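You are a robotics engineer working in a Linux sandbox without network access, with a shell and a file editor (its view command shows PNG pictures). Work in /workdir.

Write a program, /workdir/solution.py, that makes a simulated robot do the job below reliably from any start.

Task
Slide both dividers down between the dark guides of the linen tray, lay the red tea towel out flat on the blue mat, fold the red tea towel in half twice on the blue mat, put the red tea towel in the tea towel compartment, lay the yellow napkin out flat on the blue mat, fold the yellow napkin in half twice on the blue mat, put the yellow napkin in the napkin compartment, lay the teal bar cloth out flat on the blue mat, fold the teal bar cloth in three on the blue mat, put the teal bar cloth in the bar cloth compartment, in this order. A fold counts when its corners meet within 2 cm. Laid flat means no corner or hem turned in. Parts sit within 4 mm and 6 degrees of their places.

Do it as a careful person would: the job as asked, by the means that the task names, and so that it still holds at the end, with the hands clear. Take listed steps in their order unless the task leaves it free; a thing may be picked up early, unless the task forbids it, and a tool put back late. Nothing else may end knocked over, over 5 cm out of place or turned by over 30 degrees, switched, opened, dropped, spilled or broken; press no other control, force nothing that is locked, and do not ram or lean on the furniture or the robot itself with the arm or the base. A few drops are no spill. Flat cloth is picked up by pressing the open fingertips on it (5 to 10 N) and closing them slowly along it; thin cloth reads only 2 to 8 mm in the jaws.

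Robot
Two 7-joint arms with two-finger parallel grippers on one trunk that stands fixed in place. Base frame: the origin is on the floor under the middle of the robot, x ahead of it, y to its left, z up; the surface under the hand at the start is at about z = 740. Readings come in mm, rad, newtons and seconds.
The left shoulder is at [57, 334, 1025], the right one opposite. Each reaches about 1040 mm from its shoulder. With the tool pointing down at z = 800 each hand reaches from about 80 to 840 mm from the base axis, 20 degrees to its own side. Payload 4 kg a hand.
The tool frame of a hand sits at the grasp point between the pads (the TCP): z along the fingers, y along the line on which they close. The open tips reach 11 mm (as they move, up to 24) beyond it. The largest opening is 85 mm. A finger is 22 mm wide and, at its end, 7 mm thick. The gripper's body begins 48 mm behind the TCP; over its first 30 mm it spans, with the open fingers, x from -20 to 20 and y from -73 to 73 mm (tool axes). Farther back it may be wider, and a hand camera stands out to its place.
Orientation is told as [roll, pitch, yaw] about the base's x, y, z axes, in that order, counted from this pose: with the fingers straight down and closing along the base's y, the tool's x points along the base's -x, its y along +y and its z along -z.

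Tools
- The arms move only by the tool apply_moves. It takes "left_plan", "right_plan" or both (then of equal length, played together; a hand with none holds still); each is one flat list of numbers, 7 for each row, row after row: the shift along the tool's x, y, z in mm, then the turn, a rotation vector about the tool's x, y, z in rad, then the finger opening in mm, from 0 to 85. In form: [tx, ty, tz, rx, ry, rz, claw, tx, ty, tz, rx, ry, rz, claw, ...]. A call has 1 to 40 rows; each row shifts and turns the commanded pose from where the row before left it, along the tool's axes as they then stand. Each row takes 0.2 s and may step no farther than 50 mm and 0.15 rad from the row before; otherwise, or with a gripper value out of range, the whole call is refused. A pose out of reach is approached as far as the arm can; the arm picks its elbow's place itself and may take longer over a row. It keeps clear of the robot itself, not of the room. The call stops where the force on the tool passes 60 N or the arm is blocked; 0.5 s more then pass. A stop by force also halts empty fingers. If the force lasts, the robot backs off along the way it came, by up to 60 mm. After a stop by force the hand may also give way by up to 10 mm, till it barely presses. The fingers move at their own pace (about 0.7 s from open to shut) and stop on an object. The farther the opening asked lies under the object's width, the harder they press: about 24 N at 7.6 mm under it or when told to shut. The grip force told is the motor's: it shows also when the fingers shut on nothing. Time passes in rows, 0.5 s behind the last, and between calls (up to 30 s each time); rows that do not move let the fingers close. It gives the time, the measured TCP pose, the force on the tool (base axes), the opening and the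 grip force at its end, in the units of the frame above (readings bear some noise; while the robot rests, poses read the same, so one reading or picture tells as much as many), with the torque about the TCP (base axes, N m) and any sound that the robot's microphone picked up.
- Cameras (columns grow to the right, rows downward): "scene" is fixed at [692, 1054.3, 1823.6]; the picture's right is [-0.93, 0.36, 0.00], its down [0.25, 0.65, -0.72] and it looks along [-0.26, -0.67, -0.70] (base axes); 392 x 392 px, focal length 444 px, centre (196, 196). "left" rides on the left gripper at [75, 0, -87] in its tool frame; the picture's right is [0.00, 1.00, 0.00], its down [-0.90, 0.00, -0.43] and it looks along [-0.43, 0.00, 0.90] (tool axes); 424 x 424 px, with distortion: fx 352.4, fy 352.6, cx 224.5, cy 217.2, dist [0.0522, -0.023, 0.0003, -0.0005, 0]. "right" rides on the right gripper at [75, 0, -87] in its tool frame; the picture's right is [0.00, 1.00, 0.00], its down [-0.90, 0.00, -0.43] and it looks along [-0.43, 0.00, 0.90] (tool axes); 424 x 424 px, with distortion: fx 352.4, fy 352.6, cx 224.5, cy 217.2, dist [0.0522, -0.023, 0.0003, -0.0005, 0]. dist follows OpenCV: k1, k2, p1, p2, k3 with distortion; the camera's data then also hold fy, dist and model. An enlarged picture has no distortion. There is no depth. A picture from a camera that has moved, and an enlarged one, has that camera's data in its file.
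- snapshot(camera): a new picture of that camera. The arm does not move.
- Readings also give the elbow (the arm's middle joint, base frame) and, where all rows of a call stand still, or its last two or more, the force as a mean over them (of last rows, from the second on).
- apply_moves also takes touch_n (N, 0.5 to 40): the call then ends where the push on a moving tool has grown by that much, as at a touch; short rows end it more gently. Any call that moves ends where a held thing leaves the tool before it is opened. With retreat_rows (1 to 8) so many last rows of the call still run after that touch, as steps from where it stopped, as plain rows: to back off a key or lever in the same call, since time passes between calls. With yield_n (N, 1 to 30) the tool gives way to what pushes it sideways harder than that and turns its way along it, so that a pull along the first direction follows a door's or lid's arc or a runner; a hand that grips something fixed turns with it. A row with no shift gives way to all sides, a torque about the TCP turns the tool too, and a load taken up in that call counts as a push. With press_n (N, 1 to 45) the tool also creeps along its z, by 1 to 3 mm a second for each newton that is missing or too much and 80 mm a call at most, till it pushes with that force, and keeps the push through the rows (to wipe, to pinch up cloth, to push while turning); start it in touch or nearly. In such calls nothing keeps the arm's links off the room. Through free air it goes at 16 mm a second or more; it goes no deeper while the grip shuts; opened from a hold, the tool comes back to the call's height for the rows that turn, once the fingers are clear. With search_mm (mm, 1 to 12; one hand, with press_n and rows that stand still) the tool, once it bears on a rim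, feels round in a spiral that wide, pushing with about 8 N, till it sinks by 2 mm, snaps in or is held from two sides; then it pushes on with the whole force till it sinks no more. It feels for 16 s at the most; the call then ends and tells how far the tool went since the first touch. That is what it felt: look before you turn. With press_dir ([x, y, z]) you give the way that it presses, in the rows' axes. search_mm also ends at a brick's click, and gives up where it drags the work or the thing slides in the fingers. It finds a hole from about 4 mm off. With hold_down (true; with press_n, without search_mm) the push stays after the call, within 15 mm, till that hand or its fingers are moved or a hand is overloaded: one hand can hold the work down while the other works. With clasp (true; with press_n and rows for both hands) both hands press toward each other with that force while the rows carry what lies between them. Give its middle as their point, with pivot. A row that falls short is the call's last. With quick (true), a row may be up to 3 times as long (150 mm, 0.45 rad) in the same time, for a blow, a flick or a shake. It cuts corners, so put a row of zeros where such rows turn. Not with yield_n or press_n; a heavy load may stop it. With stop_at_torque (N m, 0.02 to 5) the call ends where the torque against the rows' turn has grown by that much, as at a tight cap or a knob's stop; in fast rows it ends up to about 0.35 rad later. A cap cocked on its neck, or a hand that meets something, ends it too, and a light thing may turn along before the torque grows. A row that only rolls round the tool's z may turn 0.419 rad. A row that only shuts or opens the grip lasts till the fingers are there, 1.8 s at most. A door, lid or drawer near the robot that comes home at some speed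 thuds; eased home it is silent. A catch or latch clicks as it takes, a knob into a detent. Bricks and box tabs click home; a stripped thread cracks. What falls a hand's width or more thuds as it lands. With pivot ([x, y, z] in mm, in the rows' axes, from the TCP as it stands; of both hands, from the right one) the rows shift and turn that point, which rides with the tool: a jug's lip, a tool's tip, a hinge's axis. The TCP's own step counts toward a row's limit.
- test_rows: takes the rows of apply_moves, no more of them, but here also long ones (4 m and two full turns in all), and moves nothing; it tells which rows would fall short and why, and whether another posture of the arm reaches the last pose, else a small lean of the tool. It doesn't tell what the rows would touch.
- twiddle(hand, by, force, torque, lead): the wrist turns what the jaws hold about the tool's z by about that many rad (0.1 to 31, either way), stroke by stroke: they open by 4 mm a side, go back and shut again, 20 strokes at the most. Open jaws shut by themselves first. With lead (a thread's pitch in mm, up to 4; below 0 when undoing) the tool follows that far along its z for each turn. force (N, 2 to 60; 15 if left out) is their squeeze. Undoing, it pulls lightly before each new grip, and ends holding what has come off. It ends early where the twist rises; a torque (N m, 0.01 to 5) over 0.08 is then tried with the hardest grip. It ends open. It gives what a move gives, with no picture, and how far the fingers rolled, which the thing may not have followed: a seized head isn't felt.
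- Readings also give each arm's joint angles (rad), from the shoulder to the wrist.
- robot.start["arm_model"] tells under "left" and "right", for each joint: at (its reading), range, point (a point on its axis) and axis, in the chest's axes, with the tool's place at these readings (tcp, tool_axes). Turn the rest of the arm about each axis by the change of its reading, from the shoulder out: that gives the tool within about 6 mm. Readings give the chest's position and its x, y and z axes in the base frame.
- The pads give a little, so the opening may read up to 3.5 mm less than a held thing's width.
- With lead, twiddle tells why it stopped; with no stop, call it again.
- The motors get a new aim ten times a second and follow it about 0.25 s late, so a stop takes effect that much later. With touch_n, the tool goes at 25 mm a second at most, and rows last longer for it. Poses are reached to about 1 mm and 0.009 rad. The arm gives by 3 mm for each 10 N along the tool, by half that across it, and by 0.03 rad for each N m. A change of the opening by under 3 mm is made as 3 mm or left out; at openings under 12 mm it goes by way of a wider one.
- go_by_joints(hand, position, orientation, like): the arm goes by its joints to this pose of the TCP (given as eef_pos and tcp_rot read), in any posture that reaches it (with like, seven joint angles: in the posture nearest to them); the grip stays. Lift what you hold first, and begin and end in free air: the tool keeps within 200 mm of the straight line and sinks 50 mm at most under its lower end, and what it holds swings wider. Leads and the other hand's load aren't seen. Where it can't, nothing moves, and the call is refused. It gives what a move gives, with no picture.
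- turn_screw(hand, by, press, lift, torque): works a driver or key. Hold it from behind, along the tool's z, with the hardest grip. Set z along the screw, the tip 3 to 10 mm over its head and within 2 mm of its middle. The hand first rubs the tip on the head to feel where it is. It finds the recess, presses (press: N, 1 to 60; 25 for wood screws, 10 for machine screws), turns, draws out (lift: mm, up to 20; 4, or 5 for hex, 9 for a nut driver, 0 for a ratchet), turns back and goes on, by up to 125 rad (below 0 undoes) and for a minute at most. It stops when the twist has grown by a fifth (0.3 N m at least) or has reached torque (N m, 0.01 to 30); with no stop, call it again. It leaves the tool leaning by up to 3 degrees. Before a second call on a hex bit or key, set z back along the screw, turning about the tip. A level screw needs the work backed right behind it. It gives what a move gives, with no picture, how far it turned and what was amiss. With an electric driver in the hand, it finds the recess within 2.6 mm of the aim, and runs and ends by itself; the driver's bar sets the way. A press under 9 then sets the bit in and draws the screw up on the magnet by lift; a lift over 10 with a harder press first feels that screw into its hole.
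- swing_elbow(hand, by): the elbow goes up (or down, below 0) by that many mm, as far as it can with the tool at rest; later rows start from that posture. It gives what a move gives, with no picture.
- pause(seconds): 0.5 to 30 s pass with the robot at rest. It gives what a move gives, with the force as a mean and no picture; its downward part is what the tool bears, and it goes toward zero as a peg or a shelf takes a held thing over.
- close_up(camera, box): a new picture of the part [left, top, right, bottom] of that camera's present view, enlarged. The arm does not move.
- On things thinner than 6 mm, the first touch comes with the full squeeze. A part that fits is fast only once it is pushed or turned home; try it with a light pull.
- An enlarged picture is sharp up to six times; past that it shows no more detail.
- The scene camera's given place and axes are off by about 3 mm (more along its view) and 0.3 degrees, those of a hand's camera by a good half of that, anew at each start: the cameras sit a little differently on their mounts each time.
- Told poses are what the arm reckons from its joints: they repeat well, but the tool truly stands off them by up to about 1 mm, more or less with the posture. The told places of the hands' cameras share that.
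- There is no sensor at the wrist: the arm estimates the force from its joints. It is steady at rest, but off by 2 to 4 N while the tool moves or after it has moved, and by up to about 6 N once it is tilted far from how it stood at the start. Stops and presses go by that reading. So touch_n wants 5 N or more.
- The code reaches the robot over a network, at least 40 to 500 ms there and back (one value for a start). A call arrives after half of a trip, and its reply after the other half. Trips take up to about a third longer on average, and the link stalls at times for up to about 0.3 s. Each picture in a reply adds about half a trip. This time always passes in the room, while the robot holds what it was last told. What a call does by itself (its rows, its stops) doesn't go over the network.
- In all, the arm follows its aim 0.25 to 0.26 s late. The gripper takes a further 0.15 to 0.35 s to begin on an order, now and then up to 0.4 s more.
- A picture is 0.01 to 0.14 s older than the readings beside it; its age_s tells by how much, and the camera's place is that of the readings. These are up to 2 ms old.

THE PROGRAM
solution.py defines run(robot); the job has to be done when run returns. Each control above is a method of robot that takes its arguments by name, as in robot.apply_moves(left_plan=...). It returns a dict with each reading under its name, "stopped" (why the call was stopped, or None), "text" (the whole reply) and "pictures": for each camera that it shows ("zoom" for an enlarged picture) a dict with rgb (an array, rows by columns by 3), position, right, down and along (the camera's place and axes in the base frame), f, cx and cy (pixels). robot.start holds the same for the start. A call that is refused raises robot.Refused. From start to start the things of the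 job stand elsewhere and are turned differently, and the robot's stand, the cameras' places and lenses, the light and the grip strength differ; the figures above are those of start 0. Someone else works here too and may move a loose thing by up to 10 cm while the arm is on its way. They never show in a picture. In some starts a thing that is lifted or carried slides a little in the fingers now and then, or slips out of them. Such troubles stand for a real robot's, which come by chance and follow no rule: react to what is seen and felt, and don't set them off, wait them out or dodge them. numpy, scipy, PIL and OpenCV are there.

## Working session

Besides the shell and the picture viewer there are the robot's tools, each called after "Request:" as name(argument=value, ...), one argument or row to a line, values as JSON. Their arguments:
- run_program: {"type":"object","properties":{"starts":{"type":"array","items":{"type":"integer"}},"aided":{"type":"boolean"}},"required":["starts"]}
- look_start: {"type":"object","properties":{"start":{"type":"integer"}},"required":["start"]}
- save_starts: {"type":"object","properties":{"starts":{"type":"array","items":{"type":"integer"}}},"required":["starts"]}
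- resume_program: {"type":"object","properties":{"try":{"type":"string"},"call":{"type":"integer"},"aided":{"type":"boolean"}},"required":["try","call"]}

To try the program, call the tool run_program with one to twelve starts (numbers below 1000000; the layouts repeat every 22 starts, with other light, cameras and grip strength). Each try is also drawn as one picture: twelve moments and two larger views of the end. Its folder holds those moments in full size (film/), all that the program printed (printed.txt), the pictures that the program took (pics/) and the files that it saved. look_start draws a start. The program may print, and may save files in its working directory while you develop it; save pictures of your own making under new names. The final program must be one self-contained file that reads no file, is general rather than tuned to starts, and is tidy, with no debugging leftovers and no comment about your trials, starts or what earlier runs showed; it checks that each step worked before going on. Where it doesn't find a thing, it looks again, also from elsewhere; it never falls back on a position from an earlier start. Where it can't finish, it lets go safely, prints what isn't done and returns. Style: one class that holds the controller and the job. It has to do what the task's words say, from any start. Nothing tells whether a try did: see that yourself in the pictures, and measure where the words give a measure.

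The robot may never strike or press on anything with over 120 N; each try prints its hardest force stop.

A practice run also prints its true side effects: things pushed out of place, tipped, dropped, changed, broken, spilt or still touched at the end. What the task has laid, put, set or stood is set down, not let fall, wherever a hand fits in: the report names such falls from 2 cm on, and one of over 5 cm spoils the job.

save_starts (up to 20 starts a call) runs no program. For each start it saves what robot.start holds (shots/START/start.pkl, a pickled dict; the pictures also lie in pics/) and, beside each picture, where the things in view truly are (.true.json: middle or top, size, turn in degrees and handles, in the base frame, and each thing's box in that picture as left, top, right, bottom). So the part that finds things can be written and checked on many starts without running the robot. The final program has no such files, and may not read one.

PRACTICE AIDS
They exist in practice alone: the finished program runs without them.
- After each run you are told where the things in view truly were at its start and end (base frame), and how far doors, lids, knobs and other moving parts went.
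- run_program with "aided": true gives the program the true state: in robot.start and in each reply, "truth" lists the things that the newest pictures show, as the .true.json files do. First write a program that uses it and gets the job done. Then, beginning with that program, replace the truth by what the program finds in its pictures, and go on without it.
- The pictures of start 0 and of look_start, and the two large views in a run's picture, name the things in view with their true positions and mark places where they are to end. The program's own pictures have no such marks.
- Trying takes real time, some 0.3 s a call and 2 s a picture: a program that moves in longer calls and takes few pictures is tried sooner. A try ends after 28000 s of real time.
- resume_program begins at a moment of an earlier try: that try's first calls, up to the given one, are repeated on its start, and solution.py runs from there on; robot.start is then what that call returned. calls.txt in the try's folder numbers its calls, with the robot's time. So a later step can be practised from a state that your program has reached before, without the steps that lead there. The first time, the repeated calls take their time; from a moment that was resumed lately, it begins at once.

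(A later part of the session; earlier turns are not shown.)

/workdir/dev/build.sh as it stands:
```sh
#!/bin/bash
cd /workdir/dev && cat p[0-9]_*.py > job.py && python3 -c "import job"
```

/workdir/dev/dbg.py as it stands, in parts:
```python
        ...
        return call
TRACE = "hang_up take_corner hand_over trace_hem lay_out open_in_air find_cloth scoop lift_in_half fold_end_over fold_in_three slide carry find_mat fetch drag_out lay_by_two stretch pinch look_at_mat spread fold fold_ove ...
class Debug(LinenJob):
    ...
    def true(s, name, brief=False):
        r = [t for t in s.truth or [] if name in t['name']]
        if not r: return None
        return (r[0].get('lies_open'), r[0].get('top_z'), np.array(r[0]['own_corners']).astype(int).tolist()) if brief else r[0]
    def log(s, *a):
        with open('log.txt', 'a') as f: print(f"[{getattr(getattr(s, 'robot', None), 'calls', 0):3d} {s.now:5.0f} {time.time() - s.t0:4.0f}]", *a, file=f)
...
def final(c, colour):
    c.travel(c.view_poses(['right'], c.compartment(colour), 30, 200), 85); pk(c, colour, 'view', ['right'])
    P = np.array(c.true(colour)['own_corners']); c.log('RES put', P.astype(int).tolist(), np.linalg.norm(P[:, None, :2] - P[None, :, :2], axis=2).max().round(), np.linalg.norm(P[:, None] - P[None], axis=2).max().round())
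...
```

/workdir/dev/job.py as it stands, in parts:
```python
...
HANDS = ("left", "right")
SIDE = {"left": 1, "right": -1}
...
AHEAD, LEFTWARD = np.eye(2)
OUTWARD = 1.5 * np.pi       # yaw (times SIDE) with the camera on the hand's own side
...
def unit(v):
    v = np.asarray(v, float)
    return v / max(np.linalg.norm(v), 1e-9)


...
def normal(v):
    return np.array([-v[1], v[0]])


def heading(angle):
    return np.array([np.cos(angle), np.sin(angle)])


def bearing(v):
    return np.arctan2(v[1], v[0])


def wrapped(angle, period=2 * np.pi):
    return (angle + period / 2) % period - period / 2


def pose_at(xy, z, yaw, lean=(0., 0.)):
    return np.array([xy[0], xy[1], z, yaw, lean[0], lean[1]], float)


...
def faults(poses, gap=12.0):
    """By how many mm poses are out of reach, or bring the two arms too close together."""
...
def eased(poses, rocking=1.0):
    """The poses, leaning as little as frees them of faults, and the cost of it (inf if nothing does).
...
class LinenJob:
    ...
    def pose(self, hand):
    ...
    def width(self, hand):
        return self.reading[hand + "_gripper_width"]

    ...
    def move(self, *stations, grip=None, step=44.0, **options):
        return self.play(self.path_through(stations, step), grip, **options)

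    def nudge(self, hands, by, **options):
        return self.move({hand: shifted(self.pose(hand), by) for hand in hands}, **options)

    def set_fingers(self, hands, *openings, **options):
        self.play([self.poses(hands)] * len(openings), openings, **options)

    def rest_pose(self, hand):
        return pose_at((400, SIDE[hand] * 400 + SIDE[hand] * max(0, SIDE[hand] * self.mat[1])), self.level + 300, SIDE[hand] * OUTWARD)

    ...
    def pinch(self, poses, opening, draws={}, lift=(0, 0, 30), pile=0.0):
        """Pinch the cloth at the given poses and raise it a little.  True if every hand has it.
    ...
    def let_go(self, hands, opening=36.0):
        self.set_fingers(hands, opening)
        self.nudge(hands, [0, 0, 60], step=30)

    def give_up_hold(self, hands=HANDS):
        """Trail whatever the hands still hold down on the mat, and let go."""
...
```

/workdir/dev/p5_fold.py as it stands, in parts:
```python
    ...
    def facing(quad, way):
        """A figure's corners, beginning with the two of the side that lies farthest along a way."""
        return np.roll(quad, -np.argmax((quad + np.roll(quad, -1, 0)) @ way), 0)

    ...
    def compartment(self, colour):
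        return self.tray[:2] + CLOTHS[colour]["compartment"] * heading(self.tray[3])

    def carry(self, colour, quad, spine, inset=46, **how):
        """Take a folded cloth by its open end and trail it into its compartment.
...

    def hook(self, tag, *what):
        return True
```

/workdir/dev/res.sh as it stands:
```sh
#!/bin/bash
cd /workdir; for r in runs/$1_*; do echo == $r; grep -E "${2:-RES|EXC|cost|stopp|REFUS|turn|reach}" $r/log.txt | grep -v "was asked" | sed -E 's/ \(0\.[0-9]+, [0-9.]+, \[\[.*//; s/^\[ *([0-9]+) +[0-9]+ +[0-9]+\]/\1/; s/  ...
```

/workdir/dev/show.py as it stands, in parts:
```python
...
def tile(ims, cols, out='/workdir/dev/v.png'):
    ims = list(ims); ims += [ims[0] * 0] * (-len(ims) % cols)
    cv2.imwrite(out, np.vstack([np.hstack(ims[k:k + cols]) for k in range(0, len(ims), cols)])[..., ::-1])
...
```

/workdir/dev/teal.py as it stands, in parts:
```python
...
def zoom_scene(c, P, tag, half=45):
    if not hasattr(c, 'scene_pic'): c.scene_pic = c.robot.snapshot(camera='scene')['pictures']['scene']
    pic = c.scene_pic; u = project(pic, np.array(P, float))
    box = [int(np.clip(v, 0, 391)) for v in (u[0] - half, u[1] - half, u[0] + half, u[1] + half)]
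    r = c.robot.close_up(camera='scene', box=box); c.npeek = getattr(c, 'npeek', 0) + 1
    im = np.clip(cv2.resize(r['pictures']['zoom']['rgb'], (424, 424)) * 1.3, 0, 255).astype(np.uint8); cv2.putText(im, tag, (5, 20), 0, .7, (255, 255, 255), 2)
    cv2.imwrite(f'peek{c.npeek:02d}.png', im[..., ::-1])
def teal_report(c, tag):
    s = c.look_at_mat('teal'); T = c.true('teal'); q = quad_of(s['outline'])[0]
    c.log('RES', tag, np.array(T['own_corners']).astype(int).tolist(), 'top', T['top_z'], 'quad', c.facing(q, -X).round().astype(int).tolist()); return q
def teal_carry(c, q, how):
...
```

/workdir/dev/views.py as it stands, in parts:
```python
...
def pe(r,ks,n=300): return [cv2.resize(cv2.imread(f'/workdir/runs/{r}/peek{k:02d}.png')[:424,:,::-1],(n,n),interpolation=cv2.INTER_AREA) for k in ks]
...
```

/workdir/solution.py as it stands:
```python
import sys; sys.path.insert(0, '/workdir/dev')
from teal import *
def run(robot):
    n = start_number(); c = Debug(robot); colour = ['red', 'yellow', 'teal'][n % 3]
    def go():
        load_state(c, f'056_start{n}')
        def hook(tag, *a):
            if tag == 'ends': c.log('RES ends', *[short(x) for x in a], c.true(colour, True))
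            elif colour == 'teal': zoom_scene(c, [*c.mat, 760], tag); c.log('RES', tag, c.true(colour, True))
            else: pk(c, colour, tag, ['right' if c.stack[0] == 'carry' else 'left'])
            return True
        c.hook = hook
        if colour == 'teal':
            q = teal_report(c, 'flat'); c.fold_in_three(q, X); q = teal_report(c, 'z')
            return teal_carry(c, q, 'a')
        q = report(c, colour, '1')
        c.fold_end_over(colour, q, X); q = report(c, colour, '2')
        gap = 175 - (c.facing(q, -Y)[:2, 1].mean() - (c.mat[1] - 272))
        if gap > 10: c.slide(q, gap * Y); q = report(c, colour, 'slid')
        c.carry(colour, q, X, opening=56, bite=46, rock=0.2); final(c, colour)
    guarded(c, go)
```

View /workdir/dev/v.png

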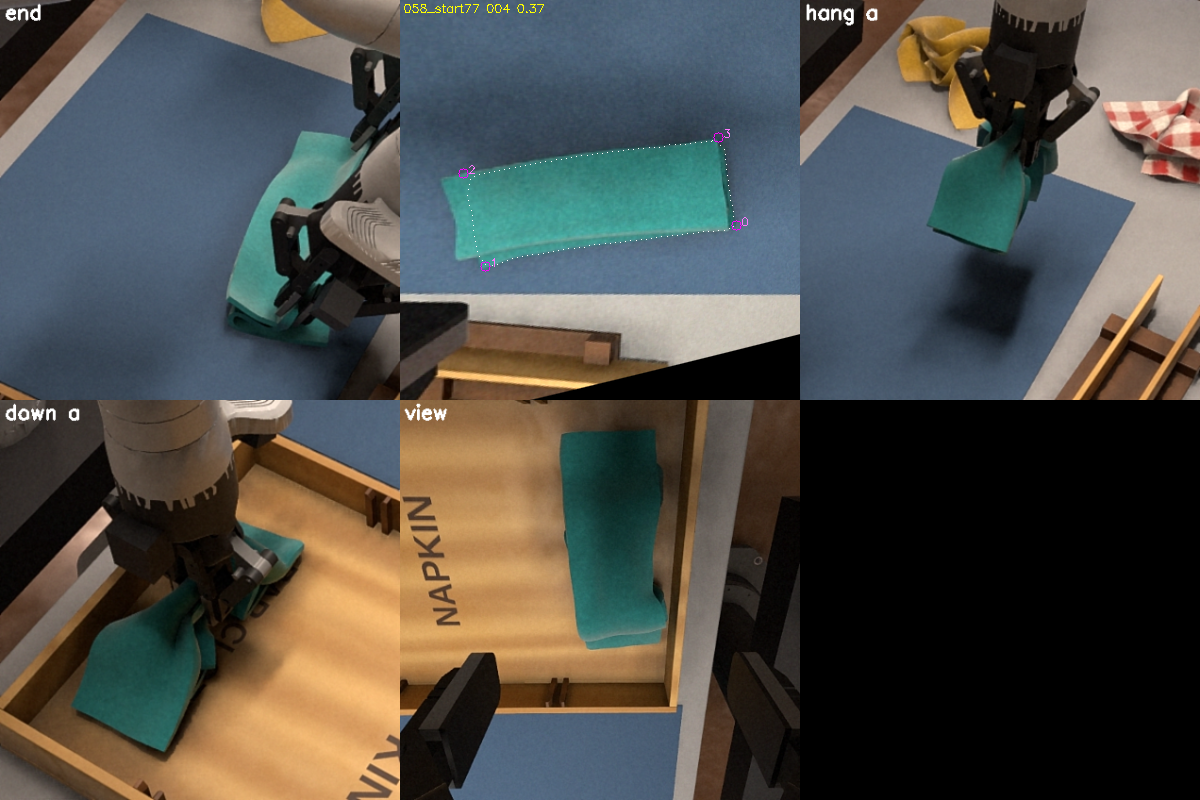

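```bash
cd /workdir; python3 - <<'E'
s=open('dev/p5_fold.py').read()
s=s.replace('''    def hook(self, tag''','''    def carry_strip(self, colour, quad):
        """Squeeze a long, narrow pad across near both its ends, and set it down in its compartment."""
        def holding(middle, along, z):
            return {hand: pose_at(middle + SIDE[hand] * 74 * along, self.level + z, SIDE[hand] * OUTWARD + bearing(along) - np.pi / 2,
                                  SIDE[hand] * leans[hand] * along) for hand in HANDS}

        quad = self.facing(quad, LEFTWARD)
        start = quad.mean(0), unit(quad[:2].mean(0) - quad[2:].mean(0))
        goal = self.compartment(colour), normal(heading(wrapped(self.tray[3], np.pi)))
        leans = {"left": 0.05, "right": 0.05}
        while leans["left"] < 0.8 and max(faults(holding(*goal, z)).max() for z in (10, 110)) > 0:
            leans["left"] += 0.05
        self.log("cost", leans)
        if not self.pinch(holding(*start, 0), 85, pile=22):
            return self.let_go(HANDS, 85)
        if self.move(*[eased(holding(*place, 110))[0] for place in (start, goal)], step=30) and self.hook("hang") and self.move(holding(*goal, 22), step=15):
            self.hook("end")
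            self.set_fingers(HANDS, 56)
            return self.nudge(HANDS, [0, 0, 90], step=20)
        self.give_up_hold()

    def hook(self, tag''')
open('dev/p5_fold.py','w').write(s)
s=open('solution.py').read()
s=s.replace("            return teal_carry(c, q, 'a')","""            k = variant()
            c.hook = lambda tag: (zoom_scene(c, [*c.pose('right')[:2] + [0, 50], c.pose('right')[2] - 20], tag), c.log('RES', tag, c.true(colour, True), c.width('left'), c.width('right')))
            if k == 0: c.carry_strip(colour, q)
            else: c.carry(colour, q, -X, inset=41, opening=70, bite=50, rock=0.2)
            c.move({'left': c.rest_pose('left')})
            return final(c, colour)""").replace("q = teal_report(c, 'flat'); c.fold","q = teal_report(c, 'flat'); c.hook = lambda *a: True; c.fold")
open('solution.py','w').write(s)
open('dev/teal.py','a').write('''
def variant():
    k = int(open('/workdir/dev/variant.txt').read()); open('/workdir/dev/variant.txt', 'w').write(str(k + 1)); return k
''')
E
echo 0 > dev/variant.txt; sed -i 's/fold_in_three slide/fold_in_three carry_strip slide/' dev/dbg.py; bash dev/build.sh
```

```text
(no output)
```

Request:
resume_program(
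  try="056_start77",
  call=81,
  aided=true,
)

```text
start 77: the program ran to its end; ended at 261 s after 29 calls; force stops 0; side effects: none; picture: runs/059_start77/film.png
truly, at the start (base frame, mm): bamboo divider middle [675.0, -34.0, 766.0], turned -95.0 degrees; bamboo divider middle [725.0, -39.0, 766.0], turned -95.0 degrees; red tea towel middle [659.0, 399.0, 756.0], its own corners [[733.0, 463.0, 741.0], [771.0, 413.0, 741.0], [734.0, 328.0, 744.0], [523.0, 409.0, 741.0]], 25% lying open; blue mat top [440.0, 10.0, 742.0], turned -90.0 degrees; tea towel compartment top [676.0, -410.0, 748.0], turned -90.0 degrees; yellow napkin middle [340.0, 385.0, 756.0], its own corners [[298.0, 452.0, 741.0], [294.0, 324.0, 743.0], [390.0, 268.0, 744.0], [398.0, 448.0, 741.0]], 34% lying open; napkin compartment top [495.0, -410.0, 748.0], turned -90.0 degrees; teal bar cloth middle [730.0, 153.0, 767.0], its own corners [[789.0, 167.0, 744.0], [705.0, 96.0, 744.0], [777.0, 131.0, 778.0], [678.0, 249.0, 743.0]], 25% lying open; bar cloth compartment top [344.0, -410.0, 748.0], turned -90.0 degrees; divider rest middle [700.0, -37.0, 750.0], turned -95.0 degrees; bamboo linen tray middle [525.0, -410.0, 764.0], turned -90.0 degrees
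truly, at the end (base frame, mm): bamboo divider middle [675.0, -34.0, 766.0], turned -95.0 degrees; bamboo divider middle [725.0, -39.0, 766.0], turned -95.0 degrees; red tea towel middle [659.0, 399.0, 756.0], its own corners [[733.0, 463.0, 741.0], [771.0, 413.0, 741.0], [734.0, 328.0, 744.0], [523.0, 409.0, 741.0]], 25% lying open; blue mat top [440.0, 10.0, 742.0], turned -90.0 degrees; tea towel compartment top [676.0, -410.0, 748.0], turned -90.0 degrees; yellow napkin middle [340.0, 385.0, 756.0], its own corners [[298.0, 452.0, 741.0], [294.0, 324.0, 743.0], [390.0, 268.0, 744.0], [398.0, 448.0, 741.0]], 34% lying open; napkin compartment top [495.0, -410.0, 748.0], turned -90.0 degrees; teal bar cloth middle [346.0, -415.0, 761.0], its own corners [[379.0, -292.0, 751.0], [394.0, -532.0, 752.0], [299.0, -536.0, 768.0], [310.0, -293.0, 765.0]], 35% lying open; bar cloth compartment top [344.0, -410.0, 748.0], turned -90.0 degrees; bamboo linen tray middle [525.0, -410.0, 764.0], turned -90.0 degrees
```

Request:
resume_program(
  try="056_start77",
  call=81,
  aided=true,
)

```text
start 77: the program ran to its end; ended at 275 s after 39 calls; force stops 0; side effects: none; picture: runs/060_start77/film.png
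truly, at the start (base frame, mm): bamboo divider middle [675.0, -34.0, 766.0], turned -95.0 degrees; bamboo divider middle [725.0, -39.0, 766.0], turned -95.0 degrees; red tea towel middle [659.0, 399.0, 756.0], its own corners [[733.0, 463.0, 741.0], [771.0, 413.0, 741.0], [734.0, 328.0, 744.0], [523.0, 409.0, 741.0]], 25% lying open; blue mat top [440.0, 10.0, 742.0], turned -90.0 degrees; tea towel compartment top [676.0, -410.0, 748.0], turned -90.0 degrees; yellow napkin middle [340.0, 385.0, 756.0], its own corners [[298.0, 452.0, 741.0], [294.0, 324.0, 743.0], [390.0, 268.0, 744.0], [398.0, 448.0, 741.0]], 34% lying open; napkin compartment top [495.0, -410.0, 748.0], turned -90.0 degrees; teal bar cloth middle [730.0, 153.0, 767.0], its own corners [[789.0, 167.0, 744.0], [705.0, 96.0, 744.0], [777.0, 131.0, 778.0], [678.0, 249.0, 743.0]], 25% lying open; bar cloth compartment top [344.0, -410.0, 748.0], turned -90.0 degrees; divider rest middle [700.0, -37.0, 750.0], turned -95.0 degrees; bamboo linen tray middle [525.0, -410.0, 764.0], turned -90.0 degrees
truly, at the end (base frame, mm): bamboo divider middle [675.0, -34.0, 766.0], turned -95.0 degrees; bamboo divider middle [725.0, -39.0, 766.0], turned -95.0 degrees; red tea towel middle [659.0, 399.0, 756.0], its own corners [[733.0, 463.0, 741.0], [771.0, 413.0, 741.0], [734.0, 328.0, 744.0], [523.0, 409.0, 741.0]], 25% lying open; blue mat top [440.0, 10.0, 742.0], turned -90.0 degrees; tea towel compartment top [676.0, -410.0, 748.0], turned -90.0 degrees; yellow napkin middle [340.0, 385.0, 756.0], its own corners [[298.0, 452.0, 741.0], [294.0, 324.0, 743.0], [390.0, 268.0, 744.0], [398.0, 448.0, 741.0]], 34% lying open; napkin compartment top [495.0, -410.0, 748.0], turned -90.0 degrees; teal bar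 cloth middle [339.0, -415.0, 759.0], its own corners [[354.0, -330.0, 751.0], [401.0, -509.0, 752.0], [323.0, -524.0, 785.0], [298.0, -290.0, 768.0]], 35% lying open; bar cloth compartment top [344.0, -410.0, 748.0], turned -90.0 degrees; bamboo linen tray middle [525.0, -410.0, 764.0], turned -90.0 degrees
```

```bash
cd /workdir; cat dev/variant.txt; bash dev/res.sh 059; bash dev/res.sh 060; cat > /tmp/a.py <<'E'
import sys; sys.path.insert(0,'/workdir/dev')
from views import *
ims=[]
for r in ('059_start77','060_start77'): ims+=pe(r,range(1,1+len(glob.glob(f'/workdir/runs/{r}/peek*'))),400)
tile(ims,3)
E
python3 /tmp/a.py
```

```text
2== runs/059_start77
3 RES flat [[557, 163, 745], [590, -69, 748], [348, -111, 748], [310, 134, 745]] top 752.0 quad [[308, 136], [349, -110], [582, -79], [558, 163]]
14 RES z [[554, 167, 745], [591, -72, 746], [504, -90, 772], [474, 150, 756]] top 772.0 quad [[476, 155], [504, -90], [587, -77], [555, 166]]
14 cost {'left': 0.15000000000000002, 'right': 0.05}
22 RES hang
24 RES end
29 RES put [[379, -292, 751], [394, -532, 752], [299, -536, 768], [310, -293, 765]] 257.0 257.0
== runs/060_start77
3 RES flat [[557, 163, 745], [590, -69, 748], [348, -111, 748], [310, 134, 745]] top 752.0 quad [[308, 136], [349, -110], [582, -79], [558, 163]]
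14 RES z [[557, 165, 745], [592, -74, 747], [504, -94, 772], [472, 150, 759]] top 772.0 quad [[472, 153], [504, -91], [589, -81], [557, 165]]
23 RES lift
25 RES in
30 RES held
30 cost 0.0 [array([538.56, -16.92, 853.29,  -3.01,   0.13,  -0.99]), array([ 527.16,   71.38, 1030.58,   -3.01,    0.09,   -0.69]), array([ 346.52, -304.44, 1030.58,   -
32 RES hang
34 RES end
39 RES put [[354, -330, 751], [401, -509, 752], [323, -524, 785], [298, -290, 768]] 242.0 243.0
```

View /workdir/dev/v.png

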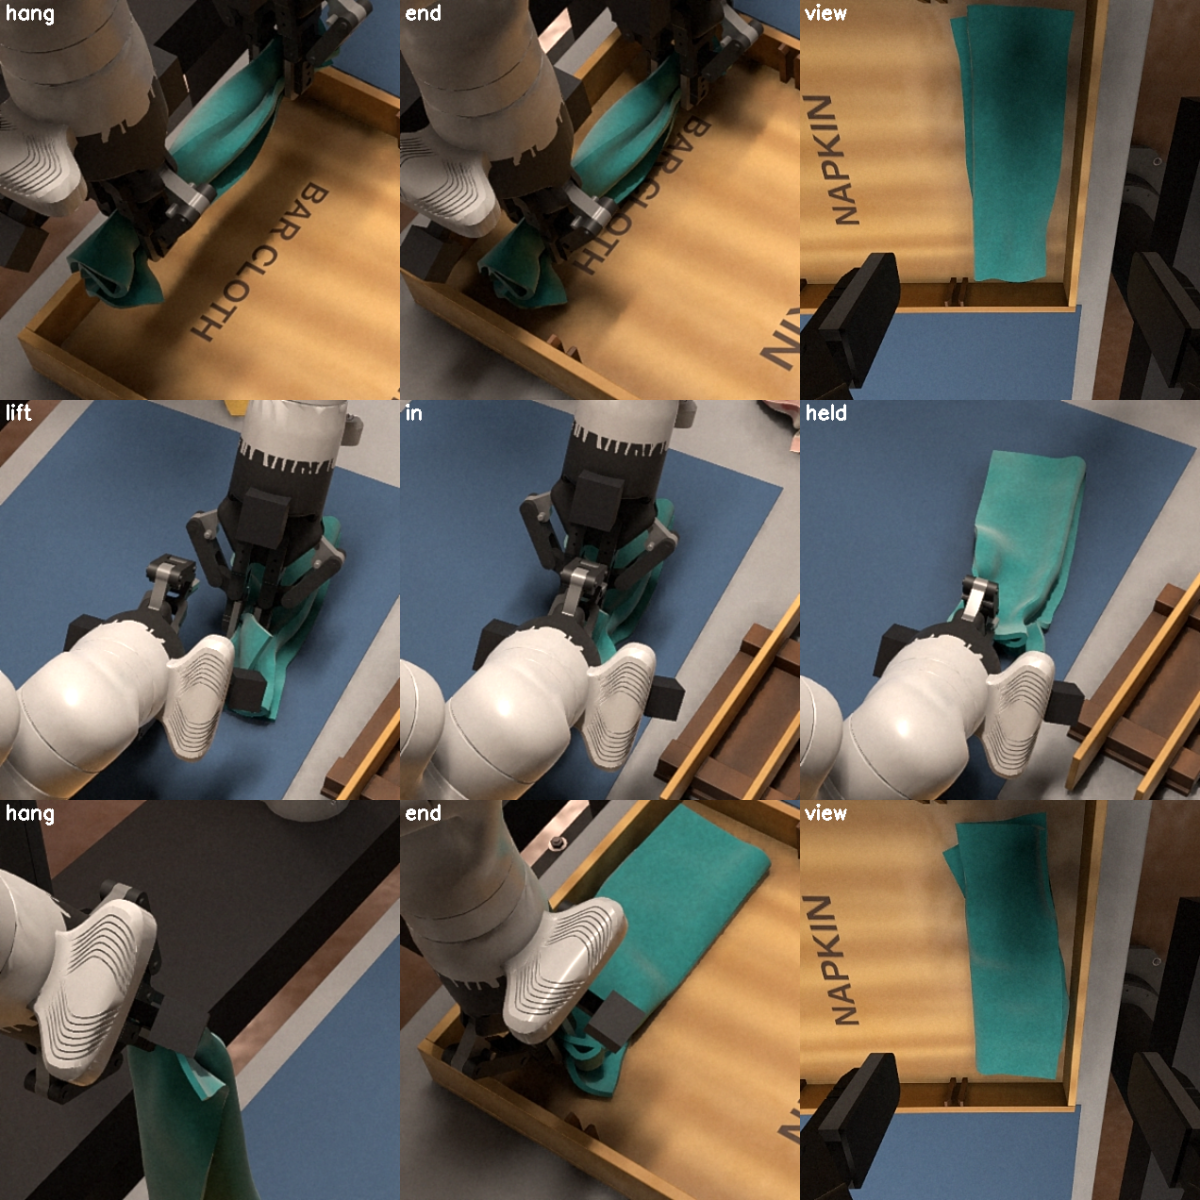

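```bash
cd /workdir; cat dev/p3_tray.py; cat runs/031_start1/solution.py; cat dev/fake.py
```

```text
    # ------------------------------------------------------------------ the tray and its dividers

    def tray_patch(self, pic, places):
        """The tray's patch on a grid of places, without narrow things beside it (None without it), and the grid's seen part."""
        patch, seen = patch_of(pic, "bamboo", places, self.level + 46)
        if patch is None:
            return None, seen
        step = places[1, 0, 0] - places[0, 0, 0]
        core = patch & (distance_to(~patch & seen) * step > 66)
        near = distance_to(core) * step < 96
        return (patch & near if (patch & near).sum() * step ** 2 > 35000 else None), seen & (near | ~patch)

    def tray_in_scene(self):
        pic, places = self.picture("scene"), grid(self.tray[:2], 400, 2.0)
        patch, seen = self.tray_patch(pic, places)
        return [view_of(pic, np.zeros_like(seen) if patch is None else patch, seen, places, self.level + 46)]

    def tray_has_moved(self):
        """Whether the scene camera shows the tray's outline much better elsewhere than where it was."""
        views = self.tray_in_scene()
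        here, there = (fit_box(views, self.tray, TRAY, [0, 1, 3], scales) for scales in ((3,), (40, 12, 4)))
        best = max((here, there), key=lambda box: (np.abs(off_box(views, box, TRAY)) < 5).sum())
        return np.abs(box_corners(best, TRAY) - box_corners(self.tray, TRAY)).max() > 22

    def in_tray(self, along, height):
        return self.tray[:3] + [*along * heading(self.tray[3]), height - TRAY[2] / 2]

    def tray_at(self, middle):
        """The tray's box from a close look at a place, or None; its dark guides tell which way round it stands."""
        for _ in range(3):
            places, views, pics, covered = grid(middle, 420), [], [], []
            for shift, yaw in ((-40, -OUTWARD), (40, np.pi - OUTWARD)):
                self.travel(eased({"right": pose_at(middle + [0, shift], self.level + 400, yaw)})[0], 85)
                pics.append(self.picture("right"))
                patch, seen = self.tray_patch(pics[-1], places)
                if patch is None:
                    return None
                views.append(view_of(pics[-1], patch, seen, places, self.level + 46))
                covered.append(places[patch])
            centre, size, turn = cv2.minAreaRect(np.vstack(covered).astype(np.float32))
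            tray = np.array([*centre, self.level + 22, np.radians(turn + 90 * (size[0] < size[1])), 0, 0])
            tray = fit_box(views, tray, TRAY, [0, 1, 3], (15, 4))
            if np.linalg.norm(tray[:2] - middle) < 50 and (np.abs(off_box(views, tray, TRAY)) < 3).mean() > 0.6:
                posts = np.array([[slot + a, b] for slot in SLOTS for a in (-7, 7) for b in (-136, 136)]) @ box_axes(tray)[:2, :2].T
                light = [np.median([sample(pic, (tray[:2] + way * posts)[None], tray[2])[0][0, :, 2] for pic in pics]) for way in (1, -1)]
                return tray + [0, 0, 0, np.pi * (light[0] > light[1]), 0, 0]
            middle = tray[:2]
        return None

    def find_tray(self):
        for middle in self.sightings(lambda pic, places: self.tray_patch(pic, places)[0]):
            self.tray = self.tray_at(middle)
            if self.tray is not None:
                return
        raise Stuck("the linen tray is not to be seen")

    def strips_in(self, pic, places):
        """The long patches of bamboo outside the tray on a grid of places, and the grid's seen part."""
        tint, seen = sample(pic, places, self.level + 24)
        step = places[1, 0, 0] - places[0, 0, 0]
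        off_tray = off_box([(pic["position"], self.level + 24, places.reshape(-1, 2))], self.tray, TRAY).reshape(seen.shape)
        seen &= off_tray > 4 + 4 * step
        yellow = colour_masks(tint, "yellow")[1] & seen & (tint[..., 2] > np.log(60))
        seen &= distance_to(ndimage.binary_opening(yellow)) * step > 30
        bamboo = colour_masks(tint, "bamboo")[0]
        shaded = self.on_mat(places, -20) & (tint[..., 1] < 0.02) & (distance_to(bamboo) * step < 18)
        labels = ndimage.label((bamboo | shaded) & seen, np.ones((3, 3)))[0]
        long = [k + 1 for k, spans in enumerate(ndimage.find_objects(labels)) if max(s.stop - s.start for s in spans) * step > 60]
        return np.where(np.isin(labels, long), labels, 0), seen

    def dividers_in(self, pics, middle):
        """The boxes of the dividers that the pictures show."""
        places, views, guesses, found = grid(middle, 280, 0.8), [], [], []
        for pic in pics:
            labels, seen = self.strips_in(pic, places)
            views.append(view_of(pic, labels > 0, seen, places, self.level + 24))
            for label in np.unique(labels)[1:]:
                centre, size, turn = cv2.minAreaRect(places[labels == label].astype(np.float32))
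                yaw = np.radians(turn + 90 * (size[0] < size[1]))
                if max(size) > 200:
                    guesses += [np.array([*centre + across * normal(heading(yaw)), self.level + z, yaw, 0, roll])
                                for across in np.arange(-(min(size) // 16), min(size) // 16 + 1) * 8
                                for z, roll in ((22, 0), (21, np.pi / 2), (3, np.pi / 2), (16, 1), (16, -1))]

        def worth(box, leeway):
            off = off_box(views, box, DIVIDER)
            return (np.abs(off) < leeway).sum() - 2 * (off < -2 * leeway).sum()

        while guesses and len(found) < 2:
            guesses.sort(key=lambda box: -worth(box, 4))
            box = max((fit_box(views, box, DIVIDER, list(range(6)), (6, 1.5)) for box in guesses[:6]), key=lambda box: worth(box, 1.5))
            if worth(box, 1.5) < 60 * len(pics):
                break
            if abs(wrapped(box[5], np.pi)) < 0.2 and abs(box[4]) < 0.05:
                upright = np.r_[box[:2], self.level + (20 if self.on_mat(box[:2]) else 24), box[3], 0, 0]
                box = fit_box(views, upright, DIVIDER, [0, 1, 3], (2,))
            slid = box + np.arange(-16, 16.1, 0.5)[:, None] * np.r_[box_axes(box)[:, 0], 0, 0, 0]
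            worths = np.array([worth(box, 2) for box in slid])
            box = np.average(slid, 0, np.exp((worths - worths.max()) / 4))
            found.append(box)
            views = without(views, off_box(views, box, DIVIDER) < 3)
        return found

    def find_dividers(self, near):
        """The dividers that are not in the tray, sought first at a place if one is given."""
        def spotted(pic, places):
            labels = self.strips_in(pic, places)[0] * (np.linalg.norm(places - self.mat, axis=2) < 560)
            labels *= places[..., 0] > self.mat[0] - MAT_SIZE[0] / 2
            return main_part(labels, labels > 0) if labels.any() else None

        for middle in itertools.chain([] if near is None else [near], self.sightings(spotted)):
            for _ in range(2):
                pics = []
                for shift in (-110, 30):
                    self.travel(self.view_poses(HANDS, middle + [shift, 0], 110, 290), 85)
                    pics += [self.picture(hand) for hand in HANDS]
                found = self.dividers_in(pics, middle)
                if not found:
                    break
                if np.linalg.norm(found[0][:2] - middle) < 90:
                    return found
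                middle = found[0][:2]
        raise Stuck("a divider is not to be seen")

    @staticmethod
    def lie_of(box):
        """Whether a divider stands on its edge, and its axis that points up."""
        axes = box_axes(box)
        standing = bool(abs(axes[2, 2]) > 0.8)
        up = axes[:, 2 if standing else 1]
        return standing, up * np.sign(up[2])

    @staticmethod
    def holding(hold, centre, yaw, tilt=0.0):
        """The pose of a hand that holds a divider on edge, off its middle and leaning along it."""
        offset, lean = hold
        return pose_at(centre[:2] + offset * heading(yaw), centre[2] + 2 - offset * tilt, yaw, (lean + tilt) * heading(yaw))

    def plan_hold(self, hand, box, goal, across):
        """How a hand can take a divider from its box to a goal: (cost, hold, pose that takes it, yaw at the goal), or None."""
        standing, up = self.lie_of(box)
        options = sorted((abs(offset) / 130 + abs(lean) + 12 * tip, (offset, lean), tip)
                         for offset, lean, tip in itertools.product((0, 40, -40, 80, -80), (0, 0.2, -0.2, 0.4, -0.4), (0, 0.06, 0.12, 0.2)))
        for (cost, hold, tip), yaw, later in itertools.product(options, yaws_across(hand, box[:2], normal(heading(box[3]))),
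                                                               yaws_across(hand, goal[:2], across)):
            side = normal(heading(yaw))
            tip *= np.sign(side @ (SHOULDER[hand] - box[:3])[:2])
            take = shifted(self.holding(hold, box[:3] - 9 * (not standing) * up, yaw, up[:2] @ heading(yaw)),
                           [*22 * tip * side * standing, 0, 0, *side * (tip + np.arcsin(side @ up[:2]) * (not standing))])
            poses = [shifted(pose, [0, 0, z]) for pose in (take, self.holding(hold, goal, later)) for z in (0, 75)]
            if all(faults({hand: pose}).max() < 6 and wrist_room(hand, pose) > 0.25 for pose in poses):
                return cost, hold, take, later
        return None

    def take_divider(self, hand, box, pose):
        """Grip a divider and draw it up.  True if the hand has it."""
        standing = self.lie_of(box)[0]
        opening, width = (26, DIVIDER[1]) if standing else (56, DIVIDER[2])
        if not self.travel(eased({hand: shifted(pose, [0, 0, 110]), OTHER[hand]: self.rest_pose(OTHER[hand])})[0], opening):
            return False
        pic, places = self.picture(hand), grid(box[:2], 150, 0.8)
        labels, seen = self.strips_in(pic, places)
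        if (np.abs(off_box([view_of(pic, labels > 0, seen, places, self.level + 24)], box, DIVIDER)) < 3).sum() < 50:
            return False
        self.move({hand: shifted(pose, [0, 0, 30])})
        if not self.move({hand: pose}, step=6, touch_n=7):
            if self.pose(hand)[2] > pose[2] + 9:
                return False
            self.nudge([hand], [0, 0, 3])
        self.set_fingers([hand], 0)
        if abs(self.width(hand) - width) > 5:
            self.let_go([hand], opening)
            return False
        return self.move({hand: shifted(pose, [0, 0, 45])}, eased({hand: at_height(pose, self.level + 105)})[0], step=25) and self.holds([hand])

    def stand_divider(self, hand, hold, spot, yaw):
        """Set the held divider down on its edge."""
        pose = self.holding(hold, spot, yaw)
        if self.move({hand: shifted(pose, [0, 0, 85])}, {hand: shifted(pose, [0, 0, 35])}):
            self.move({hand: shifted(pose, [0, 0, -8])}, step=5, touch_n=8)
            self.set_fingers([hand], 0, 0, 0, press_n=5)
        self.let_go([hand], 30)

    def turn_on_edge(self, giver, offset, spot):
        """Pass a divider that is held flat to the other hand, which takes it by its faces; gives that hand's hold."""
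        taker = OTHER[giver]
        centre, along = spot + [0, 0, 90], np.array([1., 0.])
        yaws = {hand: yaws_across(hand, centre[:2], normal(along))[0] for hand in HANDS}
        grips = {giver: offset * heading(yaws[giver])}
        grips[taker] = grips[giver] - 70 * np.copysign(1, grips[giver] @ along) * along
        ups = {hand: np.array([0, SIDE[hand], 1]) / np.sqrt(2) for hand in HANDS}

        def at(hand, back):
            tips = centre + [*grips[hand], 0] + back * ups[hand]
            return pose_at(tips, tips[2], yaws[hand], (0, SIDE[hand] * np.pi / 4))

        self.set_fingers([taker], 40)
        if not (self.move({giver: at(giver, -5)}) and self.move({taker: at(taker, 150)}, {taker: at(taker, 40)})
                and self.move({taker: at(taker, 2)}, step=6, touch_n=7)):
            return None
        self.set_fingers([taker], 0)
        if not self.holds([taker]):
            return None
        self.set_fingers([giver], 60)
        self.move({giver: at(giver, 150)}, {giver: self.rest_pose(giver)})
        return grips[taker] @ heading(yaws[taker]), 0.0

    def slide_in(self, hold, seat, yaw):
        """Lower the held divider between its guides, one end first.  True if it is home."""
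        def at(shift, height, tilt):
            return {"right": self.holding(hold, seat + [*shift * heading(yaw), height], yaw, tilt)}

        if not self.move(at(-3, 80, 0.07), at(-3, 62, 0.07)) or self.tray_has_moved():
            return False
        self.move(at(-3, 39, 0.07), step=5, touch_n=8)
        touched = not self.move(at(5.5, 39, 0.07), step=1.2, touch_n=6)
        shift = (self.pose("right")[:2] - at(0, 39, 0.07)["right"][:2]) @ heading(yaw) - (2.6 if touched else 2.0)
        self.move(at(shift, 39, 0.07), at(shift, 24, 0), at(shift, -8, 0), step=5, touch_n=9)
        if self.holds(["right"]):
            self.set_fingers(["right"], 0, 0, 0, press_n=8)
        if self.holds(["right"]) and self.pose("right")[2] > seat[2] + 12:
            self.nudge(["right"], [0, 0, 60], step=25)
            return False
        self.let_go(["right"], 26)
        return self.is_seated(seat, yaw)

    def is_seated(self, seat, yaw):
        """Feel whether a divider's top edge is level with the rim near both of its ends."""
        for way in (1, -1):
            pose = self.holding((90 * way, 0), seat + [0, 0, DIVIDER[2] / 2 - 2], yaw)
            self.travel(eased({"right": shifted(pose, [0, 0, 45])}, 20)[0], 0)
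            missed = self.move(eased({"right": shifted(pose, [0, 0, -7])}, 20)[0], step=5, touch_n=8)
            height = self.pose("right")[2] - pose[2]
            self.nudge(["right"], [0, 0, 50])
            if missed or abs(height) > 4.5:
                return False
        return True

    def fit_divider(self, slot):
        """Bring a divider from wherever it is, and however it lies, between the guides of a slot."""
        spot = np.array([self.mat[0], np.clip(-60, self.mat[1] - 90, self.mat[1] + 90), self.level + 20])
        near = None
        for _ in range(10):
            if self.tray_has_moved():
                self.find_tray()
            seat, across = self.in_tray(slot, 28), heading(self.tray[3])
            found = self.find_dividers(near)
            if len(found) == 2 and not self.obstacles:
                self.obstacles = [footprint(np.r_[(found[0] + found[1])[:3] / 2, found[0][3], 0, 0], np.array([180, 100, 20]))]
            box = min(found, key=lambda box: box[0] + 200 * (not self.lie_of(box)[0]))
            near, standing = box[:2], self.lie_of(box)[0]
            errands = [("right", seat, 0)] * standing + [("left", spot, 1), ("right", spot, 1.1)]
            plans = [(plan[0] + price, hand, goal, *plan[1:]) for hand, goal, price in errands
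                     for plan in [self.plan_hold(hand, box, goal, across)] if plan]
            if not plans:
                raise Stuck("a divider is out of reach")
            _, hand, goal, hold, pose, yaw = min(plans, key=lambda plan: plan[0])
            if not self.take_divider(hand, box, pose):
                continue
            if not standing:
                hold, hand = self.turn_on_edge(hand, hold[0], spot), OTHER[hand]
                yaw = yaws_across(hand, spot[:2], across)[0]
                if hold is None:
                    self.give_up_hold(HANDS)
                    near = spot[:2]
                    continue
            if goal is seat and self.slide_in(hold, seat, yaw):
                return
            near = None
            if self.holds([hand]):
                self.stand_divider(hand, hold, spot, yaw)
                near = spot[:2]
        raise Stuck("a divider does not go between its guides")
import sys; sys.path.insert(0, '/workdir/dev')
from dbg import *
def run(robot):
    n = start_number(); c = Debug(robot)
    drops = {6: [(0, 0.0)], 10: [(8, 0.15)], 4: [(-8, -0.1), (8, 0.1)], 1: [(-150, 0.3)]}.get(n, [])
    take = c.take_divider
    def dropping(hand, box, pose):
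        c.log('RES true', [(t['centre'], t['yaw'], t['tilt']) for t in c.truth if t['name'] == 'bamboo divider'])
        ok = take(hand, box, pose)
        if ok and drops and c.lie_of(box)[0]:
            dx, lean = drops.pop(0); c.nudge([hand], [dx, 0, -25 if abs(dx) < 20 else 0, 0, lean, 0]); c.set_fingers([hand], 30); c.log('RES dropped'); return False
        return ok
    c.take_divider = dropping
    def go():
        for h in HANDS: c.take_posture(h)
        c.find_mat(); c.find_tray(); save_state(c)
        for slot in SLOTS: c.fit_divider(slot)
    guarded(c, go)
"""A kinematic stand-in for the robot, to catch plain errors and refused rows before a try."""
import sys, pickle; sys.path.insert(0, '/workdir/dev')
from dbg import *
import glob
class Fake(LinenJob):
    def __init__(s, mat, pics=None):
        class R: start = {}
        super().__init__(R()); s.mat = np.array(mat, float); s.tray = np.r_[s.mat + [85, -420], 764, 0, 0, 0]
        s.P = {h: s.rest_pose(h) for h in HANDS}; s.reading = dict(stopped=None, text=''); s.pics = pics; s.worst = {}
    def log(s, *a): print(*a)
    def pose(s, h): return s.P[h].copy()
    def width(s, h): return max(s.grip[h], 1.5)
    def force(s, h): return np.zeros(3)
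    def picture(s, cam): return s.pics.pop(0)
    def play(s, path, grips=None, **o):
        import inspect
        who = [f.function for f in inspect.stack() if f.function not in ('play', 'move', 'nudge', 'set_fingers', '<module>')][0]
        for k, poses in enumerate(path):
            for h, p in poses.items():
                a, b = axes_of(s.P[h]), axes_of(p); ang = Rotation.from_matrix(a.T @ b).magnitude(); d = np.linalg.norm(p[:3] - TIP * b[:, 2] - s.P[h][:3] + TIP * a[:, 2])
                if ang > .15 or d > 50: print('REFUSED', who, ang, d)
                s.P[h] = p
                if grips is not None: s.grip[h] = np.broadcast_to(grips, len(path))[k]
            low = min((arm_of(h, p)[0][4:13, 2] - ARM_RADII[4:13]).min() for h, p in s.P.items()) - s.level
            w = s.worst.setdefault(who, [np.zeros(7), 9, 999, 999]); w[3] = min(w[3], (np.linalg.norm(np.maximum(np.abs(arm_of('right', s.P['right'])[0] - s.tray[:3]) - TRAY / 2, 0), axis=1) - ARM_RADII).min()); w[0] = np.maximum(w[0], faults(s.P, 0)); w[1] = min(w[1], *[wrist_room(h, p) for h, p in s.P.items()]); w[2] = min(w[2], low)
        return True
    def show(s):
        for k, w in s.worst.items():
            if w[0].max() > 5 or w[1] < .3 or w[2] < 20 or w[3] < 25: print('   ', k, w[0].round(), 'room %.2f low %d tray %d' % tuple(w[1:]))
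if __name__ == '__main__':
    from show import load
    for mat in ([440, 10], [440, -90], [440, 210], [490, -140], [390, 10]):
        for colour in ('red', 'teal'):
            c = Fake(mat); print(mat, colour); c.width = lambda h: max(c.grip[h], 1.5)
            def tips_from(hand, colour, az):
                axis = c.work_place()
                out = heading(az); pose = pose_at(axis, c.level + 75, az + SIDE[hand] * np.pi, 0.77 * out)
                c.move(eased({hand: shifted(pose, np.r_[265 * out, 118] - axes_of(pose) @ CAMERA)})[0], grip=85)
                p = c.pose(hand); eye = p[:3] + axes_of(p) @ CAMERA; H = c.pose(OTHER[hand])
                pts = H[:3] + spun(np.array([[30, 20, 0.], [48, 20, 18], [12, 20, 18]]) - [0, 0, 370 if colour == 'red' else 250], H[3])
                return eye, [pts - eye], lambda p: np.zeros(len(p), bool)
            c.side_view = tips_from
            t = np.linspace(0, 6.28, 100); mid = c.mat + ([200, 430] if colour == 'red' else [290, 150])
            print(c.open_in_air(dict(outline=mid + 80 * heading(t).T, middle=mid), colour)); c.show(); c.worst = {}
            for tr in HANDS:
                top = c.presenting(OTHER[tr], colour, .6); c.P.update(top); c.P.update(c.tracing(tr, top[OTHER[tr]], CLOTHS[colour]['size'][0] - 50, 40)); c.lay_out(tr, colour, .6); print('  tracer', tr); c.show(); c.worst = {}
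```

```bash
cd /workdir; python3 - <<'E'
import re,glob
for r in sorted(glob.glob('runs/056_*')):
    L=open(r+'/log.txt').read().split('> hang_up')[1:]
    for seg in L:
        t=[int(x) for x in re.findall(r'\[ *\d+ +(\d+) +\d+\]',seg)]
        tips=re.findall(r'\[ *(\d+) +\d+ +\d+\] RES tip.*err \[(.*?)\] miss.*cost (\S+) risk (\S+)',seg)
        calls=sorted(set(int(a[0]) for a in tips))
        ch=re.search(r'\[ *(\d+) +(\d+) +\d+\] RES choice.*cost: (\S+), risk: (\S+)}',seg)
        ok=re.search(r'\[ *(\d+) +(\d+) +\d+\] RES ok (\w+)',seg); laid=re.search(r'RES laid \w+ \((\S+),',seg)
        c0=int(re.search(r'\[ *(\d+)',seg).group(1))
        best=sorted([(float(a[2])+3*float(a[3]),a[2],a[3],int(a[0])-c0) for a in tips])[:2]
        print(r[-2:], 't',t[0], 'choice', ch and (int(ch.group(1))-c0,int(ch.group(2))-t[0],ch.group(3),ch.group(4)), 'end', ok and (int(ok.group(2))-t[0],ok.group(3)), laid and laid.group(1), [b[1:] for b in best])
E
sed -n '/> hang_up/,/RES ok/p' runs/056_start73/log.txt | head -100 | sed -E 's/ j\[[^]]*\]//g; s/ F\[[^]]*\]//g' | cut -c1-110 | grep -v RES | awk 'NR<=92'
```

```text
72 t 37 choice None end (73, 'False') 0.18 [('1.23', '0.30', -605), ('2.04', '0.25', -621)]
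72 t 132 choice (-298, 82, '1.82', '0.10') end (330, 'True') 0.6 [('1.80', '0.10', -298), ('2.08', '0.10', -322)]
73 t 53 choice (-348, 57, '1.06', '0.00') end (144, 'True') 0.94 [('1.06', '0.00', -348), ('1.18', '0.00', -348)]
73 t 207 choice (-366, 44, '0.98', '0.00') end (132, 'True') 0.96 [('0.97', '0.00', -366), ('1.23', '0.00', -366)]
74 t 52 choice (-657, 80, '0.63', '0.00') end (165, 'True') 1.0 [('0.61', '0.00', -657), ('1.37', '0.00', -657)]
75 t 52 choice (-636, 56, '1.09', '0.00') end (247, 'False') 0.18 [('0.59', '0.15', -644), ('1.07', '0.00', -636)]
76 t 56 choice (-373, 40, '1.18', '0.00') end (125, 'True') 0.95 [('0.43', '0.00', -373), ('1.17', '0.00', -373)]
76 t 191 choice None end (98, 'False') 0.24 [('0.56', '0.45', -382), ('0.85', '0.40', -358)]
77 t 51 choice (-686, 35, '1.01', '0.05') end (144, 'True') 1.0 [('1.00', '0.05', -686), ('1.93', '0.10', -686)]
77 t 205 choice (-325, 74, '1.48', '0.00') end (194, 'True') 1.0 [('1.46', '0.00', -325), ('0.56', '0.35', -341)]
78 t 58 choice (-587, 34, '0.71', '0.00') end (86, 'False') 0.21 [('0.67', '0.00', -587), ('1.00', '0.05', -587)]
78 t 174 choice (-372, 41, '1.18', '0.00') end (260, 'True') 0.97 [('1.16', '0.00', -372), ('1.64', '0.00', -372)]
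79 t 53 choice None end (80, 'False') 0.19 [('0.81', '0.20', -334), ('1.48', '0.35', -334)]
79 t 154 choice None end (79, 'False') 0.21 [('1.90', '0.10', -329), ('1.66', '0.25', -321)]
79 t 257 choice (-250, 39, '1.27', '0.00') end (84, 'False') 0.22 [('1.21', '0.00', -250), ('1.26', '0.00', -250)]
80 t 54 choice None end (78, 'False') 0.31 [('0.92', '0.30', -628), ('1.38', '0.15', -652)]
80 t 157 choice (-333, 33, '1.20', '0.05') end (124, 'True') 0.98 [('1.19', '0.05', -333), ('1.12', '0.10', -333)]
81 t 54 choice None end (90, 'False') 0.19 [('0.49', '0.30', -571), ('0.55', '0.40', -571)]
81 t 167 choice None end (86, 'False') 0.19 [('0.77', '0.15', -357), ('0.88', '0.15', -357)]
81 t 275 choice None end (90, 'False') 0.24 [('1.45', '0.05', -275), ('1.58', '0.20', -275)]
82 t 53 choice (-294, 73, '1.66', '0.10') end (161, 'True') 0.9 [('0.43', '0.25', -302), ('0.57', '0.30', -302)]
82 t 223 choice (-321, 44, '1.30', '0.00') end (132, 'True') 0.97 [('1.30', '0.00', -329), ('1.30', '0.00', -321)]
83 t 62 choice None end (83, 'False') 0.37 [('1.09', '0.05', -657), ('1.14', '0.20', -681)]
83 t 169 choice (-299, 76, '1.22', '0.00') end (194, 'True') 1.0 [('1.21', '0.00', -299), ('1.64', '0.00', -299)]
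[ 22    51   59] > hang_up <shape area 27482 whole True mid [409. 362.]> yellow
[ 23    53   61]     . apply 6  l[ 415  374 1097] w84.7 r[ 400 -439 1067] w85.0
[ 23    53   61] > pinch {left: [362.01 383.34 742.     4.71   0.     0.  ]} 44
[ 24    55   62]     . apply 7  l[362 383 829] w44.8 r[ 400 -439 1067] w85.0
[ 25    56   64]     . apply 1  l[362 383 797] w44.8
[ 26    58   71]     . apply 6 {'touch_n': 7} l[363 384 771] w44.8
[ 27    62   94]     . apply 14 {'press_n': 10} l[364 384 767] w8.0
[ 28    63  102]     . apply 1  l[363 384 797] w6.6
[ 28    63  102] < pinch True
[ 29    69  132]     . apply 25  l[ 492  -20 1156] w6.6
[ 29    69  132] < hang_up left
[ 29    69  132] > take_corner right yellow
[ 30    72  141]     . apply 10  r[ 600 -121  924] w85.0
[ 32    74  149]     . apply 5  l[ 490  -19 1066] w6.6
[ 33    76  155]     . apply 6  l[ 490  -19 1066] w6.6
[ 34    76  158]     . apply 1  r[ 601 -123  924] w85.0
[ 36    78  163]     . apply 2  l[ 491  -19 1044] w6.6
[ 37    80  169]     . apply 6  l[ 491  -19 1044] w6.6
[ 38    80  171]     . apply 1  r[ 601 -122  925] w85.0
[ 40    82  176]     . apply 1  r[ 601 -122  925] w85.0
[ 42    84  183]     . apply 6  r[ 531 -164  925] w85.0
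[ 44    86  191]     . apply 6  r[ 449 -165  925] w85.0
[ 46    90  205]     . apply 15  l[ 491  -20 1044] w6.6
[ 47    92  212]     . apply 6  l[ 491  -20 1044] w6.6
[ 48    93  215]     . apply 1  r[ 449 -164  925] w85.0
[ 50    95  223]     . apply 6  r[ 531 -164  924] w85.0
[ 52    97  230]     . apply 6  r[ 600 -122  925] w85.0
[ 54   103  257]     . apply 24  l[ 492  -19 1044] w3.1
[ 55   105  265]     . apply 6  l[ 491  -20 1045] w3.1
[ 56   106  269]     . apply 1  r[ 600 -122  924] w85.0
[ 58   108  278]     . apply 6  r[ 532 -165  925] w85.0
[ 60   110  289]     . apply 6  r[ 449 -163  925] w85.0
[ 62   113  301]     . apply 10  r[ 490 -230  934] w38.5
[ 63   115  308]     . apply 4  l[ 490  -20 1105] w3.1
[ 64   116  317]     . apply 6  l[ 491  -19 1105] w3.1
[ 65   119  325]     . apply 8  r[446 -34 892] w38.5
[ 67   121  333]     . apply 1  r[446 -34 892] w1.8
[ 67   121  333] < take_corner 0.53
[ 67   121  333] > hand_over right yellow
[ 68   126  383]     . apply 24  l[ 364   15 1101] w3.1 r[ 493  -44 1155] w1.8
[ 69   128  390]     . apply 1  l[ 364   15 1101] w50.4
[ 70   129  394]     . apply 3  l[ 363  135 1132] w50.4
[ 70   129  394] < hand_over True
[ 70   129  394] > trace_hem left yellow [275.00] 26 1.08
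[ 71   136  415]     . apply 34  l[ 490  175 1054] w40.2 r[ 491  -40 1162] w1.8
[ 72   138  420]     . apply 5  r[ 491  -40 1162] w1.8
[ 73   139  424]     . apply 4  l[ 492   95 1125] w40.2
[ 74   141  430]     . apply 5  l[ 491    1 1125] w40.2
[ 76   151  463]     . apply 17  l[491  11 924] w1.8
[ 77   155  474]     . apply 11  l[491  26 925] w1.8
[ 78   159  486]     . apply 11  l[491  39 927] w1.8
[ 79   162  498]     . apply 11  l[491  53 928] w1.8
[ 80   166  510]     . apply 11  l[490  67 933] w1.8
[ 81   170  524]     . apply 11  l[491  80 938] w0.0
[ 82   172  532]     . apply 8  l[ 491   95 1126] w39.9
[ 83   174  538]     . apply 5  l[ 491    2 1124] w39.9
[ 85   180  561]     . apply 24  l[491  58 931] w1.8
[ 85   180  561] < trace_hem 275.00
[ 85   180  561] > lay_out left yellow 0.53
[ 86   182  569]     . apply 7  l[ 461  172 1061] w1.8 r[ 462  -90 1050] w1.8
[ 86   182  569] > stretch 265.00
[ 87   184  573]     . apply 5 {'touch_n': 5} l[ 461  171 1062] w1.8 r[ 462  -91 1050] w1.8 stopped in row 3 (
[ 87   184  573] < stretch [-0.22 -6.01]
[ 90   188  591]     . apply 17  l[ 353  158 1056] w1.8 r[ 348  -79 1055] w1.8
[ 90   188  591] > stretch 265.00
[ 91   189  595]     . apply 6 {'touch_n': 5} l[ 352  163 1056] w1.8 r[ 349  -83 1055] w1.8 stopped in row 3 (
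[ 91   189  595] < stretch [-0.86  3.27]
[ 94   194  614]     . apply 15  l[612 160 776] w1.8 r[612 -80 772] w1.8
[ 96   195  620]     . apply 1  l[612 161 776] w19.6 r[612 -80 772] w19.6
[ 97   197  624]     . apply 7  l[652 160 844] w19.6 r[651 -81 840] w19.6
[ 97   197  624] < lay_out True
[ 97   197  624] < open_in_air True
[100   204  632] > hang_up <shape area 71328 whole True mid [493.  31.]> yellow
[101   207  636]     . apply 7  l[ 491   91 1096] w85.0 r[ 400 -439 1066] w84.7
[101   207  636] > pinch {left: [560.21 -27.4  742.     1.57   0.     0.  ]} 44
[102   214  644]     . apply 25  l[559 -27 828] w44.1 r[ 399 -440 1066] w84.7
[103   214  645]     . apply 1  l[561 -27 796] w44.1
```

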